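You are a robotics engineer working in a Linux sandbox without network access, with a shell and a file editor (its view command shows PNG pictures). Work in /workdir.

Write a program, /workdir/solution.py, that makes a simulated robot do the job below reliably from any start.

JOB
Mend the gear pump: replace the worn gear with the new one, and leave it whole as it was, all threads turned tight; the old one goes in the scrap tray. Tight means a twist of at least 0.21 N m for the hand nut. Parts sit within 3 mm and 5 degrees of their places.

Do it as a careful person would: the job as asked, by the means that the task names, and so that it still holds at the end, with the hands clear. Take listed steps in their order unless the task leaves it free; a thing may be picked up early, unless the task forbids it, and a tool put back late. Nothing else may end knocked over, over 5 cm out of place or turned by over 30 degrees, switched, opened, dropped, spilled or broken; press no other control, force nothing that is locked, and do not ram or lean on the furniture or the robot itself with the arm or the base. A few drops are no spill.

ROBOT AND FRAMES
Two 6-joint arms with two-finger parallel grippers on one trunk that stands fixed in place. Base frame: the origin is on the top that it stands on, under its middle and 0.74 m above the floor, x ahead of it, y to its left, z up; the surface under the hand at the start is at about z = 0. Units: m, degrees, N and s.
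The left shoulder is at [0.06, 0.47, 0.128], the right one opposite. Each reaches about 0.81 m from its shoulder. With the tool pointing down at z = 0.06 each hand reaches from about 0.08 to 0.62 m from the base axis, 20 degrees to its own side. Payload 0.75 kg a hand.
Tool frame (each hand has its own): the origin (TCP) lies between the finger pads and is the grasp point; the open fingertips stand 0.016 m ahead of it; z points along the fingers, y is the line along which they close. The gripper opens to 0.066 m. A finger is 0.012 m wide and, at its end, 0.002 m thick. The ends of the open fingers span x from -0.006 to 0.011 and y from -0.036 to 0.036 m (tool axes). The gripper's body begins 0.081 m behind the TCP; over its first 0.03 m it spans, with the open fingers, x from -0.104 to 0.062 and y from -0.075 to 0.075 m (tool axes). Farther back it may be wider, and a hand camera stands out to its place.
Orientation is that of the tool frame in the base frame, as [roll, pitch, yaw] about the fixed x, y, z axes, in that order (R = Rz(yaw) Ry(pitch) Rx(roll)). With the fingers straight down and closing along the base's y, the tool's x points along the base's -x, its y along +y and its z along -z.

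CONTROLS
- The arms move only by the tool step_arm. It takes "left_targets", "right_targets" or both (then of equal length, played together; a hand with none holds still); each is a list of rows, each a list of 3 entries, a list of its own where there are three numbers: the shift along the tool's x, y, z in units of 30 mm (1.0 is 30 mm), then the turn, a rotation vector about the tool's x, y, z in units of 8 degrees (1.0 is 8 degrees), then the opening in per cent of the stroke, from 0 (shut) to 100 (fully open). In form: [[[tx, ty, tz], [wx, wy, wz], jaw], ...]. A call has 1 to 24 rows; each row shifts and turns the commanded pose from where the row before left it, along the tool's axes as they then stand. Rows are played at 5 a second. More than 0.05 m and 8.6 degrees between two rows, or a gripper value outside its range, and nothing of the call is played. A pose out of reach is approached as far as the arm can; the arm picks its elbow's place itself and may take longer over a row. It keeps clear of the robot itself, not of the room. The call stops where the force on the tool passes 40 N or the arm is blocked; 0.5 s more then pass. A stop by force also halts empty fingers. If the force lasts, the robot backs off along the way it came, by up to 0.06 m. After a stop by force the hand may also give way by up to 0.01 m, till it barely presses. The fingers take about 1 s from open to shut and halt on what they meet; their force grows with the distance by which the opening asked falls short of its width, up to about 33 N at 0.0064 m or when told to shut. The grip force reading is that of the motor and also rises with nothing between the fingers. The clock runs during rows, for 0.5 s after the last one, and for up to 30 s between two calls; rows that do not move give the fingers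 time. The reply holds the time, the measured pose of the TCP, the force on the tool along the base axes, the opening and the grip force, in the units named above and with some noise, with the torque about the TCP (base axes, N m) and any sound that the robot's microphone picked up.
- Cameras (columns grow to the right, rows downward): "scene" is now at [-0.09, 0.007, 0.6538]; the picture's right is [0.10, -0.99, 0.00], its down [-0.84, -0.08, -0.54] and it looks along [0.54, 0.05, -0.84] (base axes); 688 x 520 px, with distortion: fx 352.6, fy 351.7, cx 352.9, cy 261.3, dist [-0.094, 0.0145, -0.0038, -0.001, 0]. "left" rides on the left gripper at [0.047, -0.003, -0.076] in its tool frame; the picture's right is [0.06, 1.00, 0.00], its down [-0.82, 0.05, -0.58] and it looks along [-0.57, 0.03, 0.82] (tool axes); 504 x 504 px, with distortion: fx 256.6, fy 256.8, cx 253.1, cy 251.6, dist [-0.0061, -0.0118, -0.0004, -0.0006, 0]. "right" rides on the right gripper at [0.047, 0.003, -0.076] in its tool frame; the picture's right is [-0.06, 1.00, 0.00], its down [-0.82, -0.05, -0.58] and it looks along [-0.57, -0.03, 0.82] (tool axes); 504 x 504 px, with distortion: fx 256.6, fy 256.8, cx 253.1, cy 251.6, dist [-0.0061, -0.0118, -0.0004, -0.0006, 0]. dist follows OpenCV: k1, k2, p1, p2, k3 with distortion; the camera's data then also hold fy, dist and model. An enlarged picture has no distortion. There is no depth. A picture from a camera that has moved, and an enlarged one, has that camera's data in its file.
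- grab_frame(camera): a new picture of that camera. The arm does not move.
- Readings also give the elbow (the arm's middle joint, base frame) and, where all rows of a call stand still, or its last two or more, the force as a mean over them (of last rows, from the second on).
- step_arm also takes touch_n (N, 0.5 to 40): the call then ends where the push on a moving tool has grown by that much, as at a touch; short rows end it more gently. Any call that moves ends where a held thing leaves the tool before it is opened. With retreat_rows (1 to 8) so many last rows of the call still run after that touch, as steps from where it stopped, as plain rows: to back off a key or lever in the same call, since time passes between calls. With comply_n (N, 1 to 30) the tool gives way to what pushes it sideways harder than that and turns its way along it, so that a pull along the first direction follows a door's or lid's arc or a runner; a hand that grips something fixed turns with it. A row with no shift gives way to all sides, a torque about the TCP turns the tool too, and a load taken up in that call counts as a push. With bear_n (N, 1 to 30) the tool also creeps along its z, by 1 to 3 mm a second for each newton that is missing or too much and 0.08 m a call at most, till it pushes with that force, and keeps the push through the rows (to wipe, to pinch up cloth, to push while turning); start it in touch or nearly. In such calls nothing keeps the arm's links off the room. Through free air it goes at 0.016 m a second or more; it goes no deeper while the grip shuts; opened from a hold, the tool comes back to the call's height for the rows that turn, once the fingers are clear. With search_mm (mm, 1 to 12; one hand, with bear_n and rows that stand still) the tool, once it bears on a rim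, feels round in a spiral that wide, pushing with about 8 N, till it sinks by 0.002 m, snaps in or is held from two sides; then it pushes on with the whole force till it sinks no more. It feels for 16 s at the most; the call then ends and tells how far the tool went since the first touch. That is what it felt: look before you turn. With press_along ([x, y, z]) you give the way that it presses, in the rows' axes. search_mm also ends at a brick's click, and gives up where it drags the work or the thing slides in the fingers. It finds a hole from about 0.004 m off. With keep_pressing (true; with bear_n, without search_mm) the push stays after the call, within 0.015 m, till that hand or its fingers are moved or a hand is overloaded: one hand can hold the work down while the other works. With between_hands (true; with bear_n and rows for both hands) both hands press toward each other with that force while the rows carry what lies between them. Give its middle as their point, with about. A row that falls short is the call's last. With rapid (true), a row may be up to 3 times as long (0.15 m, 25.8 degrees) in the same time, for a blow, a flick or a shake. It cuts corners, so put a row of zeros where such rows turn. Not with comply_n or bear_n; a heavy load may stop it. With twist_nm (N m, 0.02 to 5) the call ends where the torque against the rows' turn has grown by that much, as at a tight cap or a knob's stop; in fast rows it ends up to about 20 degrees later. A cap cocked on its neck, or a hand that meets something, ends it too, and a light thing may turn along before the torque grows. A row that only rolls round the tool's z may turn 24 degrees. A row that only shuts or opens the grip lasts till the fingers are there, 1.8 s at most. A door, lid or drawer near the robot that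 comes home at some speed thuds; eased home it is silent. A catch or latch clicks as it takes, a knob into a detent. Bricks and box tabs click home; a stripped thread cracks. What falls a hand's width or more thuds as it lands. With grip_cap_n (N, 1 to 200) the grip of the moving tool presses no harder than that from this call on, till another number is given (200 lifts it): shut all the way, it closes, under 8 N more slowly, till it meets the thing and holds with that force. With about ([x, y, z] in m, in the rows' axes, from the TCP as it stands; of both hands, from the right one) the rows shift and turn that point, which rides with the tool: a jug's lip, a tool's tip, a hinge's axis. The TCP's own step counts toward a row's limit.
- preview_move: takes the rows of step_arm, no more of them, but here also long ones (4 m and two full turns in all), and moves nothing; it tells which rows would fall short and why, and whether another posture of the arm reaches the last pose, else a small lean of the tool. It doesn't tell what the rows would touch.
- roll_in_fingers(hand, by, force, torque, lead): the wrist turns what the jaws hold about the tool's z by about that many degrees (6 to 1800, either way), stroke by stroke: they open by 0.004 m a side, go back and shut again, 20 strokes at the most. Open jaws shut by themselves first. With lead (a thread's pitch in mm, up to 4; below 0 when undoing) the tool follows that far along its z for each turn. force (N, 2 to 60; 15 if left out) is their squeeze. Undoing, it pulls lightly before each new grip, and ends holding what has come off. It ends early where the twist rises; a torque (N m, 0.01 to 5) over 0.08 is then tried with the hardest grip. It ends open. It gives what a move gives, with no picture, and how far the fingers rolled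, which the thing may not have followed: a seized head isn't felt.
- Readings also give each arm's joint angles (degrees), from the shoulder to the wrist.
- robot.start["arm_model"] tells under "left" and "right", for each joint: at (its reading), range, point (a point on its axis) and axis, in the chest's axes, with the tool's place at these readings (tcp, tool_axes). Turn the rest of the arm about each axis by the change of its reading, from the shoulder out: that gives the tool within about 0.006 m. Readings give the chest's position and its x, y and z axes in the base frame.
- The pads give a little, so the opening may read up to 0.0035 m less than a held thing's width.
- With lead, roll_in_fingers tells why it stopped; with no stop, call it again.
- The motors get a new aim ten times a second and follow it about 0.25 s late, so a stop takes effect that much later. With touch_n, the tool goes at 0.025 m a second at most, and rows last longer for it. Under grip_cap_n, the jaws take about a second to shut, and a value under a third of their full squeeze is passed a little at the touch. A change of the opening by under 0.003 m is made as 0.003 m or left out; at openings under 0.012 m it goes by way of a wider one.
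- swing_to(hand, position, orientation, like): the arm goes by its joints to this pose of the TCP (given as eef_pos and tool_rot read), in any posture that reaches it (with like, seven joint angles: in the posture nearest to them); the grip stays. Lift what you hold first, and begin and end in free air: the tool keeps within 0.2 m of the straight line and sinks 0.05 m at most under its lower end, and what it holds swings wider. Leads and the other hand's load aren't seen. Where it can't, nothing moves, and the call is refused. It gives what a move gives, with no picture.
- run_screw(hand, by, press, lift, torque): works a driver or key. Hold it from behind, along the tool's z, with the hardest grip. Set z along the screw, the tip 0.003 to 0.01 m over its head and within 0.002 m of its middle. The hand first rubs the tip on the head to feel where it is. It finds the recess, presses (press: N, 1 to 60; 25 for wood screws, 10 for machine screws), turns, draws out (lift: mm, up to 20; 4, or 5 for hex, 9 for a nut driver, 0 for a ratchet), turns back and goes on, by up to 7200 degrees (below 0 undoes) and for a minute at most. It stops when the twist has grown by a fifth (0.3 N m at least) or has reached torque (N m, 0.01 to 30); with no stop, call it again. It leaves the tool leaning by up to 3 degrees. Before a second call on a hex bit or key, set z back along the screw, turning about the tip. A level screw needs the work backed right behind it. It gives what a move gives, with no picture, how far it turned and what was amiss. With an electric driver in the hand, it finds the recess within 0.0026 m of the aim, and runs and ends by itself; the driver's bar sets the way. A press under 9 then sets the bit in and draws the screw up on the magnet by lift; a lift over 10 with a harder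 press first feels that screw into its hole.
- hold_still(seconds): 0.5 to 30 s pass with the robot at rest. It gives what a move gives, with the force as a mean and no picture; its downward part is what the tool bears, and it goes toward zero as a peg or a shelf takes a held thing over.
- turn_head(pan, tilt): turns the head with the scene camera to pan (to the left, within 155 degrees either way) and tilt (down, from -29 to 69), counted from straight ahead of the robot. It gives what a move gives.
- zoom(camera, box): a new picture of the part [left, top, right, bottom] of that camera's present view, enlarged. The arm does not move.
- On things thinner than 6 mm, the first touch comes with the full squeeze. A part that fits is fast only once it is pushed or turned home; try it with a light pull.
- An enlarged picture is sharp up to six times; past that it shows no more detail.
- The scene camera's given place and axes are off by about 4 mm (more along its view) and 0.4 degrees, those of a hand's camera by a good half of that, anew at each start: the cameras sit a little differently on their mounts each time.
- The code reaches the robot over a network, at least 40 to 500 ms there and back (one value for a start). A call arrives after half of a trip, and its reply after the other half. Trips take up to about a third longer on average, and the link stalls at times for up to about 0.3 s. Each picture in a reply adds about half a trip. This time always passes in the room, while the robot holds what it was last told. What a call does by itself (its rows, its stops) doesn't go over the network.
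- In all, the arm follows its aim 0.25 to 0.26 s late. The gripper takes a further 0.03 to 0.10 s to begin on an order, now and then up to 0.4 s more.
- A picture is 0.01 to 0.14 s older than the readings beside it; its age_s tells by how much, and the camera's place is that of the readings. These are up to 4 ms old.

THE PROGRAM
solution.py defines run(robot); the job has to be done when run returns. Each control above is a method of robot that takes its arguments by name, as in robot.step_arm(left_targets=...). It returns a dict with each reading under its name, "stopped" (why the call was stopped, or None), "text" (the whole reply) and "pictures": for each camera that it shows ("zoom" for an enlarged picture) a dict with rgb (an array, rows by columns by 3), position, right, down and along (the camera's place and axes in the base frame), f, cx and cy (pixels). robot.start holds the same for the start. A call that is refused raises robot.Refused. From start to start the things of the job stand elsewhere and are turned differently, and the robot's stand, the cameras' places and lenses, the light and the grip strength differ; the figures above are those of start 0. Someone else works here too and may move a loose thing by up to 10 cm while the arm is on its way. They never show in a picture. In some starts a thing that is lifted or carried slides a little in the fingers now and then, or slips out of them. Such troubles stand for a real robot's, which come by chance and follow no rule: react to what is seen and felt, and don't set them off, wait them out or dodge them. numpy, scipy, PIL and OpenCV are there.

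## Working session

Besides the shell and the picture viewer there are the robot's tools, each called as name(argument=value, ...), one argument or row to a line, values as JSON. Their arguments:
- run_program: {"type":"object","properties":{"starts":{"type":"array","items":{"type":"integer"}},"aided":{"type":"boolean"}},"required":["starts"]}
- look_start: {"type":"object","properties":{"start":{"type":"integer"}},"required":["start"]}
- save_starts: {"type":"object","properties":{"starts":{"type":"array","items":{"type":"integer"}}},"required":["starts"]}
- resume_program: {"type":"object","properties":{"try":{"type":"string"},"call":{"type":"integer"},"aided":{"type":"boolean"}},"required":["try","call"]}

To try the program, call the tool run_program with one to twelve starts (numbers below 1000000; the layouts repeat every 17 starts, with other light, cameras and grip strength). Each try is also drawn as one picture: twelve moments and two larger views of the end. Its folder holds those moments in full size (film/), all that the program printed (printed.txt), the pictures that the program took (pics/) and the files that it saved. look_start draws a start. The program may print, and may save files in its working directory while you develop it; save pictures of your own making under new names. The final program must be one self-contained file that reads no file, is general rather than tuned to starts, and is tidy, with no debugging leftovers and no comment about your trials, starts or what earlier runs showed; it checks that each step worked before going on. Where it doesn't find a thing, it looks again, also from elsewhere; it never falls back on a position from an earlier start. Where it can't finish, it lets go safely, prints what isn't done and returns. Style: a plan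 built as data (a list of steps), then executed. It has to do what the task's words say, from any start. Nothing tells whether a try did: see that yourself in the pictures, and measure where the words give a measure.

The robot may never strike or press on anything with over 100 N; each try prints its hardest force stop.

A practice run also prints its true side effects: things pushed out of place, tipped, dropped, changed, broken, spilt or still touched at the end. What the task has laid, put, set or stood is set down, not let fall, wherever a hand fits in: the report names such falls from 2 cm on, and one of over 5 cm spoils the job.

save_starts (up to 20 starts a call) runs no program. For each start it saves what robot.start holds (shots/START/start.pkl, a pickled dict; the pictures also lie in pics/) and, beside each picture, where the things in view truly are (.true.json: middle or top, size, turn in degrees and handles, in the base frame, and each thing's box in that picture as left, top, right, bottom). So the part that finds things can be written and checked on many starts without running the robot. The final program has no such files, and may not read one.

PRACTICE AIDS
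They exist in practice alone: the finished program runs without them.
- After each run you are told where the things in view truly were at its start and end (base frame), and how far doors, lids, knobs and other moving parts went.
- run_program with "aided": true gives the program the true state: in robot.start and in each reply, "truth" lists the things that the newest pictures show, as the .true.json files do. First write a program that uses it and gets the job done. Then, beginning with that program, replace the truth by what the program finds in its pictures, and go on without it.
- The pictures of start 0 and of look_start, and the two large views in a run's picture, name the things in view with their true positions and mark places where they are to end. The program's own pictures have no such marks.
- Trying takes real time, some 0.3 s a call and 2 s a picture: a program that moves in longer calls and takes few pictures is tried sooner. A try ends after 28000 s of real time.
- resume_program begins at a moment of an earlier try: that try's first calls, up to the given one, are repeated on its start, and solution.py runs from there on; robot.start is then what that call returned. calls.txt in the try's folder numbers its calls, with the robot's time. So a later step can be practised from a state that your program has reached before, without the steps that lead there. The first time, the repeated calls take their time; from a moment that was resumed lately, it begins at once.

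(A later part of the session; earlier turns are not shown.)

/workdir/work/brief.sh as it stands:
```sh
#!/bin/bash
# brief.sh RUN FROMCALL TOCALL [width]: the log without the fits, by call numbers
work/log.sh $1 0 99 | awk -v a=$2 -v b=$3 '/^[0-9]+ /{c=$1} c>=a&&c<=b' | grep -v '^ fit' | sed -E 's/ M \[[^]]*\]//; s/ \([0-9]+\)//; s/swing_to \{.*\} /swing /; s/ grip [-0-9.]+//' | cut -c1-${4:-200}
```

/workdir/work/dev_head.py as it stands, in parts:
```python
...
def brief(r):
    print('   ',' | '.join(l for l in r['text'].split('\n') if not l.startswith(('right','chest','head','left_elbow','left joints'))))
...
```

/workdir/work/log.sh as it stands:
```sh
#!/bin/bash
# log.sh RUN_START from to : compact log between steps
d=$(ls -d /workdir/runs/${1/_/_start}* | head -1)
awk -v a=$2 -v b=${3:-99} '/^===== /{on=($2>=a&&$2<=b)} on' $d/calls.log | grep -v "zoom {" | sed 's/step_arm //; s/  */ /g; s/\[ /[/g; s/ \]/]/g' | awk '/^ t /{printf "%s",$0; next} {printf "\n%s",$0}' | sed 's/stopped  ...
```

View /workdir/work/a.png

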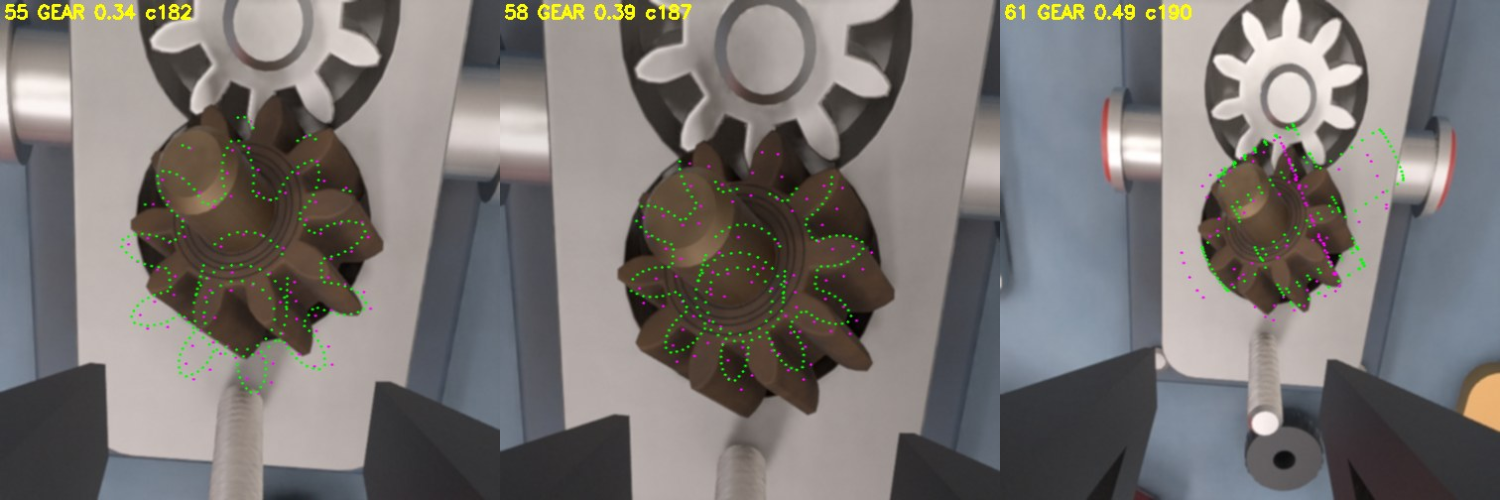

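```bash
cd /workdir && cat > work/lg.sh <<'E'
#!/bin/bash
# lg.sh RUN FROMCALL TOCALL: short log
work/brief.sh $1 $2 $3 250 | grep -v "^ > \(measure_grip\|seat_for\|travel\|locate\|take\|turn_nut\|lift\|close_on\)" | sed -E "s/ w \[[^]]*\]//; s/'touch_n'/T/; s/'twist_nm'/W/; s/ jaw [0-9.]+//; s/ t [0-9.]+//; s/recognise/rec/; s/centre //" | cut -c1-${4:-150}
E
chmod +x work/lg.sh; work/lg.sh 025_38 196 232 | grep -v "drive gear"
```

```text
196 rows 4 d [2.2 4.96 -26.97] F [-0.1 -0.5 -11.2] open 10.6 q5 -103.3 tip [155.41 -67.98 57.25] yaw -14.8 tilt [0.18 -0.26]
 rec new gear True sup 1.00 tilt 0 [158.49 -69.71 46.64]
 TRUE new gear [157. -68. 47.] yaw 82.0 tilt 0 [0.022, 0.072]
198 rows 18 d [-45.25 -174.96 -83.55] F [-0.7 2.5 3.4] open 10.6 q5 -18.1 tip [-18.56 -1.06 145.94] yaw 29.2 tilt [-0.36 -0.71]
 rec new gear True sup 0.99 tilt 1 [-15.74 -0.3 135.42]
 TRUE new gear [-16. -1. 135.] yaw -234.0 tilt 1 [0.109, 0.16]
202 rows 7 d [2.9 -3.02 65.53] F [1.2 -0.5 6.8] open 10.6 q5 -18.5 tip [-18.53 -1.67 81.88] yaw 28.6 tilt [0.17 -0.37]
203 rows 1 d [-0.17 -0.04 3.62] F [2. -1.6 6.6] open 10.6 q5 -18.1 tip [-18.48 -1.88 78.69] yaw 29.1 tilt [0.34 -0.04]
 rec new gear True sup 0.99 tilt 0 [-15.34 -0.59 67.51]
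 TRUE new gear [-15. -1. 67.] yaw -234.0 tilt 0 [0.042, 0.092]
206 rows 1 d [-2.97 0.71 -6.66] F [1.7 -0.5 -3.4] open 10.6 q5 -18.3 tip [-18.29 -1.47 78.01] yaw 28.9 tilt [0.37 -0.]
207 rows 1 d [-1.24 0.66 -0.93] F [-0.2 -1.7 -3.9] open 10.6 q5 -18.4 tip [-18.61 -1.79 78.29] yaw 28.8 tilt [0.28 -0.06]
 > lower_to
208 {T: 22} rows 4 d [4.44 -2.05 17.25] F [2.3 -3.4 15.6] open 10.6 q5 -18.5 tip [-18.96 -2.52 70.83] yaw 28.7 tilt [0.29 -0.06]
 rec new gear True sup 0.99 tilt 0 [-15.88 -1.62 59.71]
 TRUE new gear [-16. -1. 60.] yaw -234.0 tilt 1 [0.035, 0.085]
 > lower_to
210 {T: 22} rows 7 d [0.08 -0.9 19.96] F [-4. 0.7 -0.6] open 10.8 q5 -18.7 tip [-17.76 -0.78 66.22] yaw 28.6 tilt [-0.18 -0.24]
 STOP row 6 (left hand): the force on the tool changed by as much as was asked
211 swing F [0.2 1.4
 rec new gear True sup 0.81 tilt 5 [-14.99 -0.22 57.79]
 TRUE new gear [-15. -0. 58.] yaw -232.0 tilt 8 [0.031, 0.085]
213 rows 4 d [-4.52 0.87 -12.72] F [-7.7 8. -4.3] open 10.8 q5 -18.8 tip [-19.4 -2.05 81.2] yaw 26.8 tilt [3.43 1.81]
214 rows 3 d [4.14 -1.21 9.12] F [1.7 -1.6 6.6] open 10.8 q5 -18.8 tip [-18.65 -1.31 77.34] yaw 26.7 tilt [3.57 1.99]
 rec new gear True sup 1.00 tilt 4 [-15.57 -0.4 68.77]
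 TRUE new gear [-15. -0. 69.] yaw -234.0 tilt 4 [0.043, 0.095]
217 rows 1 d [-5.28 1.04 -3.45] F [-7.1 8.3 -3.4] open 10.6 q5 -18.4 tip [-18.67 -2.44 75.99] yaw 26.7 tilt [6.11 3.95]
218 rows 1 d [0.13 -0.77 0.41] F [-7.3 8.8 -3.5] open 10.6 q5 -18.5 tip [-18.86 -2.3 76.52] yaw 26.5 tilt [6.55 4.39]
219 rows 1 d [3.17 -0.82 -3.24] F [11.2 -7.8 0.] open 10.6 q5 -18.4 tip [-19.96 -2.6 77.09] yaw 26.6 tilt [6.15 4.08]
220 rows 1 d [1.12 -0.09 6.24] F [3.3 -3.5 3.9] open 10.6 q5 -18.8 tip [-19.57 -2.09 76.49] yaw 26.2 tilt [6.13 4.12]
221 rows 1 d [-0.34 0.07 0.33] F [-0.8 0.1 1.4] open 10.6 q5 -18.5 tip [-19.47 -1.98 76.3] yaw 26.4 tilt [6.12 4.15]
 > lower_to
222 {T: 22} rows 4 d [-0.69 -0.44 11.84] F [1.8 -0.8 6.1] open 10.6 q5 -18.3 tip [-19.21 -1.29 64.98] yaw 26.5 tilt [6.17 4.28]
 rec new gear True sup 1.00 tilt 0 [-15.71 -0.13 56.46]
 TRUE new gear [-16. -0. 57.] yaw -234.0 tilt 0 [0.031, 0.082]
 > lower_to
224 {T: 22} rows 6 d [-2.53 -0.89 19.78] F [-6. 6.1 -5.2] open 10.6 q5 -18.6 tip [-18.19 -0.82 57.14] yaw 26.1 tilt [6.43 4.23]
 STOP row 6 (left hand): the force on the tool changed by as much as was asked
225 swing F [1.9 0.9 
 rec new gear True sup 1.00 tilt 0 [-15.02 0.38 49.01]
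 TRUE new gear [-15. -0. 49.] yaw -234.0 tilt 0 [0.024, 0.074]
227 rows 6 d [-1.08 1.55 -29.73] F [-0.3 1.9 -10.7] open 10.6 q5 -17.9 tip [-20.69 -2.11 81.09] yaw 26.4 tilt [6.72 3.9]
228 rows 3 d [3.85 -0.43 17.52] F [0.8 -2.6 7.1] open 10.6 q5 -17.8 tip [-20.27 -1.91 75.68] yaw 26.4 tilt [6.68 3.98]
 rec new gear True sup 0.99 tilt 0 [-16.6 -0.52 67.55]
 TRUE new gear [-17. -1. 67.] yaw -234.0 tilt 0 [0.042, 0.092]
231 rows 1 d [-1.01 1.22 -6.9] F [-1.7 0.2 -6.4] open 10.6 q5 -18.0 tip [-18.17 -0.95 75.01] yaw 26.3 tilt [7.16 4.31]
232 rows 1 d [-1.23 0.47 -2.65] F [3.8 -5.8 -3.8] open 10.6 q5 -18.1 tip [-19.09 -2.27 75.96] yaw 26.3 tilt [6.68 3.94]
 > lower_to
```

```bash
cd /workdir; ls; wc -l src/*.py; cat mk
```

```text
__pycache__
mk
pics
runs
shots
solution.py
src
start0
work
   75 src/10_geom.py
  164 src/20_solids.py
   66 src/25_parts.py
  264 src/30_view.py
  230 src/40_arm.py
   74 src/50_eye.py
  132 src/55_things.py
  421 src/60_bench.py
  277 src/70_fitter.py
   50 src/90_plan.py
 1753 total
#!/bin/bash
# mk [job] : build solution.py (with a job: wrapped for development)
cd /workdir
if [ -z "$1" ]; then cat src/*.py > solution.py; else cat src/*.py work/dev.py work/$1.py > solution.py; fi
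python3 -m py_compile solution.py && wc -l solution.py
```

```bash
cd /workdir; cat src/10_geom.py src/20_solids.py src/25_parts.py
```

```text
from dataclasses import dataclass, field
from itertools import combinations, islice

import cv2
import numpy as np
from scipy import linalg, ndimage
from scipy.spatial.transform import Rotation

MM = 1e-3
DEG = np.pi / 180


# ----------------------------------------------------------------------------
# Poses: 4 x 4 matrices. A twist is a shift followed by a rotation vector.
# ----------------------------------------------------------------------------

def make_pose(position=(0, 0, 0), axes=np.eye(3)):
    pose = np.eye(4)
    pose[:3, :3], pose[:3, 3] = axes, position
    return pose


def shift(x=0.0, y=0.0, z=0.0):
    return make_pose((x, y, z))


def from_twist(twist):
    return make_pose(twist[:3], Rotation.from_rotvec(twist[3:]).as_matrix())


def to_twist(pose):
    return np.r_[pose[:3, 3], Rotation.from_matrix(pose[:3, :3]).as_rotvec()]


def turn(x=0.0, y=0.0, z=0.0):
    return from_twist([0, 0, 0, x, y, z])


def inv(pose):
    return make_pose(-pose[:3, :3].T @ pose[:3, 3], pose[:3, :3].T)


def apply(pose, points):
    return np.asarray(points) @ pose[:3, :3].T + pose[:3, 3]


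def level(position, yaw=0.0):
    """The pose of a thing that stands upright."""
    return shift(*position) @ turn(z=yaw)


def downward(position, yaw=0.0):
    """A tool pose with the fingers down and the camera's side toward yaw."""
    return level(position, yaw) @ turn(x=np.pi)


def yaw_of(pose):
    return np.arctan2(pose[1, 0], pose[0, 0])


def tilt_of(pose):
    return np.arccos(np.clip(pose[2, 2], -1, 1))


def wrap(angle, period=2 * np.pi):
    return (angle + period / 2) % period - period / 2


def norm(vector):
    return np.linalg.norm(vector, axis=-1)


def spread(xy, z, tilt, yaw):
    """The covariance of a twist, from standard deviations in millimetres and degrees."""
    return np.diag([xy * MM, xy * MM, z * MM, tilt * DEG, tilt * DEG, yaw * DEG]) ** 2


# ----------------------------------------------------------------------------
# Solids: they give the edges to look for and tell what they hide.
# ----------------------------------------------------------------------------

def resample(corners, spacing, closed=True):
    """Evenly spaced points along a polyline, with their tangents."""
    corners = np.asarray(corners, float)
    if closed:
        corners = np.vstack([corners, corners[:1]])
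    run = np.r_[0, np.cumsum(norm(np.diff(corners, axis=0)))]
    count = max(int(run[-1] / spacing), 20 if closed else 3)
    at = (np.arange(count) + 0.5) * run[-1] / count

    def along(s):
        return np.column_stack([np.interp(s, run, column) for column in corners.T])

    tangents = along(at + 0.2 * MM) - along(at - 0.2 * MM)
    return along(at), tangents / norm(tangents)[:, None]


def lifted(flat, z):
    return np.column_stack([flat, np.full(len(flat), z)])


class Prism:
    """An upright solid on a rounded rectangle; sizes are given in mm.

    shows names its useful edges: (t)op, (h)oles, (b)ottom and the (s)ides of a cylinder.
    """

    def __init__(self, length, width, corner, z, at=(0, 0), holes=(), shows='th', spacing=2.0):
        self.core = (np.array([length, width]) / 2 - corner) * MM
        self.corner = corner * MM
        self.bottom, self.top = z[0] * MM, z[1] * MM
        self.at = np.array(at) * MM
        self.holes = [(np.array([x * MM, 0]), bore * MM / 2) for x, bore in holes]
        self.shows = shows
        self.rim = resample(self.outline() + self.at, spacing * MM)
        angles = np.linspace(0, 2 * np.pi, 48, endpoint=False)
        ring = np.column_stack([np.cos(angles), -np.sin(angles)])
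        self.hole_rims = [resample(at + radius * ring, 1.2 * MM) for at, radius in self.holes]

    def outline(self):
        arcs = []
        for quarter, signs in enumerate([(1, 1), (-1, 1), (-1, -1), (1, -1)]):
            angles = (quarter + np.linspace(0, 1, 13)) * np.pi / 2
            arcs.append(self.core * signs + self.corner * np.column_stack([np.cos(angles), np.sin(angles)]))
        return np.vstack(arcs)

    def gap(self, flat):
        """How far points lie outside the outline."""
        over = np.abs(flat - self.at) - self.core
        return norm(np.maximum(over, 0)) + np.minimum(over.max(-1), 0) - self.corner

    def edges(self, eye):
        """Points and tangents of the edges that face the eye."""
        near, far = (self.top, self.bottom) if eye[2] > self.bottom else (self.bottom, self.top)
        flat, tangents = self.rim
        found = []
        for p, t in [self.rim] * ('t' in self.shows) + self.hole_rims * ('h' in self.shows):
            found.append((lifted(p, near), lifted(t, 0)))
        if 'b' in self.shows:
            facing = ((eye[:2] - flat) * tangents[:, ::-1] * [1, -1]).sum(1) / norm(eye - lifted(flat, far))
            wide = facing * abs(near - far) > 1.5 * MM
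            found.append((lifted(flat[wide], far), lifted(tangents[wide], 0)))
        for x, y in self.sides(eye):
            found.append(resample([(x, y, self.bottom), (x, y, self.top)], 2.5 * MM, closed=False))
        return found

    def sides(self, eye):
        """Where its upright edges stand."""
        away = eye[:2] - self.at
        if 's' not in self.shows or norm(away) < 2 * self.corner:
            return []
        angles = np.arctan2(away[1], away[0]) + np.array([1, -1]) * np.arccos(self.corner / norm(away))
        return self.at + self.corner * np.column_stack([np.cos(angles), np.sin(angles)])

    def hides(self, points, eye, margin):
        """Which points have this solid between them and the eye."""
        rise = eye[2] - points[:, 2]
        rise = np.where(np.abs(rise) < 1e-6, 1e-6, rise)
        ends = np.sort((np.array([[self.bottom], [self.top]]) - points[:, 2]) / rise, axis=0)
        beyond = (norm(points[:, :2] - self.at) + norm(self.core) + self.corner) / norm(points[:, :2] - eye[:2])
        first, last = np.maximum(ends[0], 0), np.minimum(ends[1], np.minimum(beyond, 1))
        crossing = np.flatnonzero(last - first > 1e-4)
        parts = np.linspace(first[crossing], last[crossing], 9)[..., None]
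        flat = points[crossing, :2] * (1 - parts) + eye[:2] * parts
        gap = self.gap(flat)
        for at, radius in self.holes:
            gap = np.maximum(gap, radius - norm(flat - at))
        hidden = np.zeros(len(points), bool)
        hidden[crossing] = (gap < margin).any(0)
        return hidden


class Cog(Prism):
    """A toothed wheel; flank lists the radius and half width along a tooth."""

    def __init__(self, teeth, flank, z):
        self.teeth, self.flank = teeth, np.array(flank) * MM
        super().__init__(2 * flank[-1][0], 2 * flank[-1][0], flank[-1][0], z, shows='tb', spacing=1.0)
        self.tips = self.outline().reshape(teeth, -1, 2)[:, len(flank) - 1:len(flank) + 1].reshape(-1, 2)

    def sides(self, eye):
        return self.tips if norm(eye[:2]) > 0.6 * norm(eye) else []

    def hides(self, points, eye, margin):
        return super().hides(points, eye, margin - 1.5 * MM * (margin < 0))

    def outline(self):
        tooth = lifted(np.vstack([self.flank * [1, -1], self.flank[::-1]]), 0)
        return np.vstack([apply(turn(z=2 * np.pi * n / self.teeth), tooth)[:, :2] for n in range(self.teeth)])


class Walls(Prism):
    """A prism that is hollow but for its thin sides."""

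    def gap(self, flat):
        return np.abs(super().gap(flat) + 2 * MM) - 2 * MM


def cylinder(diameter, z, at=(0, 0), **more):
    return Prism(diameter, diameter, diameter / 2, z, at, **more)


def visible_edges(shape, pose, others=()):
    """The points and tangents of a shape's edges that nothing hides.

    pose and the poses of the others, (shape, pose) pairs, are in the camera's frame.
    """
    eye = inv(pose)[:3, 3]
    found = [(p, t, np.full(len(p), n)) for n, solid in enumerate(shape) for p, t in solid.edges(eye)]
    points, tangents, owner = (np.concatenate(column) for column in zip(*found))
    hidden = np.zeros(len(points), bool)
    for n, solid in enumerate(shape):
        own = owner == n
        hidden[own] |= solid.hides(points[own], eye, -0.15 * MM)
        hidden[~own] |= solid.hides(points[~own], eye, 0.4 * MM)
    for other, other_pose in others:
        into = inv(other_pose) @ pose
        for solid in other:
            hidden |= solid.hides(apply(into, points), apply(into, eye), 1.2 * MM)
    return points[~hidden], tangents[~hidden]


def carried(things, motion):
    return [(shape, motion @ pose) for shape, pose in things]


def corners_of(shape, pose):
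    return apply(pose, np.vstack([lifted(s.rim[0], z) for s in shape for z in (s.bottom, s.top)]))


def clearance(points, things):
    """The least distance of each set of points from these (shape, pose) pairs."""
    least = np.full(points.shape[:-2], np.inf)
    for shape, pose in things:
        local = apply(inv(pose), points)
        for solid in shape:
            beyond = np.maximum(local[..., 2] - solid.top, solid.bottom - local[..., 2])
            least = np.minimum(least, np.maximum(solid.gap(local[..., :2]), beyond).min(-1))
    return least


# ----------------------------------------------------------------------------
# The shapes of the things, each upright on its own origin with x along its length
# ----------------------------------------------------------------------------

STROKE = 66 * MM
TIP = 15.6 * MM  # the fingertips, ahead of the TCP

STUDS = (46, -46)
POCKETS = (15.4, -15.4)
STUD_TOP = 94.3 * MM
PUMP = ([Prism(159.6, 89.8, 1, (0, 7.4)),
         Prism(115.8, 57.5, 10.2, (7.4, 47.9), holes=[(x, 40) for x in POCKETS], shows='t', spacing=1.5),
         Prism(25, 92, 1, (16, 40), shows='')]
        + [cylinder(6, (10.3, 11.35), (x, y)) for x in (70, -70) for y in (35, -35)]
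        + [cylinder(8, (48, 91), (x, 0), shows='') for x in STUDS]
        + [cylinder(6, (93.5, 94.3), (x, 0)) for x in STUDS])
PLATE_HOLES = [(x, 9.55) for x in STUDS] + [(x, 13.3) for x in POCKETS]
WEAR_PLATE = [Prism(113.85, 47.85, 10, (0, 8), holes=PLATE_HOLES, spacing=1.5)]
BEARING_PLATE = [Prism(113.9, 50.95, 10, (0, 10), holes=PLATE_HOLES, spacing=1.5)]
COVER = [Prism(113.4, 53.5, 9.9, (0, 9), holes=[(x, 10) for x in STUDS], spacing=1.5),
         Prism(42, 22, 3, (9, 21), shows='')]
NUT = [cylinder(diameter, z, holes=[(0, 8.4)], shows='thbs', spacing=1.2)
       for diameter, z in [(28.6, (5, 17.2)), (18, (0, 5))]]
GEAR = [Cog(10, [(10.75, 1.85), (13.6, 2.16), (15.8, 1.81), (17.7, 0.67)], (13.6, 32.4)),
        cylinder(12, (32.4, 48.3), shows='tbs', spacing=1.2), cylinder(9, (48.3, 50)),
        cylinder(12, (1.7, 13.6), shows='tbs', spacing=1.2), cylinder(9, (0, 1.7))]
TRAY = [Walls(129, 109.6, 9.5, (0, 35), spacing=3)]
ROBOT_POST = [cylinder(110, (0, 700))]
ARM_FOOT = [cylinder(220, (0, 15)), cylinder(150, (15, 150))]


class Fingers:
    """The outline of the fingers as the hand's camera sees it, in the tool's frame."""

    INNER_ROOT, TIP_BACK, TIP_FRONT = (-17.44, 4.56, -30), (-1.06, 0, 15.37), (8.94, 0, 15.33)
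    TIP_OUTER, OUTER_ROOT = (8.94, 1.69, 15.33), (13.93, 12.94, -10)
    SHADOW = [(-28.3, 7.6, -60), TIP_BACK, TIP_FRONT, TIP_OUTER, (15.9, 17.4, -20),
              (15.9, 90, -20), (-28.3, 90, -60)]

    def __init__(self, opening):
        self.half = opening / 2 - 0.07 * MM

    def place(self, corners, side):
        return (np.array(corners) * MM + [0, self.half, 0]) * [1, side, 1]

    def edges(self, eye):
        lines = [(self.INNER_ROOT, self.TIP_BACK), (self.TIP_BACK, self.TIP_FRONT),
                 (self.TIP_OUTER, self.OUTER_ROOT)]
        return [resample(self.place(line, side), MM, closed=False) for line in lines for side in (1, -1)]

    def hides(self, points, eye, margin):
        return np.zeros(len(points), bool)


HAND_BODY = np.array([(x, y, z) for x in np.linspace(-0.104, 0.062, 9) for y in np.linspace(-0.075, 0.075, 7)
                      for z in (-0.081, -0.111)]
                     + [(0.05 * np.cos(n), 0.05 * np.sin(n), z) for n in range(6) for z in (-0.17, -0.23)])


def finger_points(opening):
    """Points on the outside of the fingers, in the tool's frame."""
    return np.array([(x, side * y, TIP - rise) for rise in np.arange(0, 91, 10) * MM for side in (1, -1)
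                     for x in (-1 * MM - 0.36 * rise, 4 * MM, 9 * MM + 0.2 * rise)
                     for y in (opening / 2, opening / 2 + 2 * MM + 0.45 * rise)])
```

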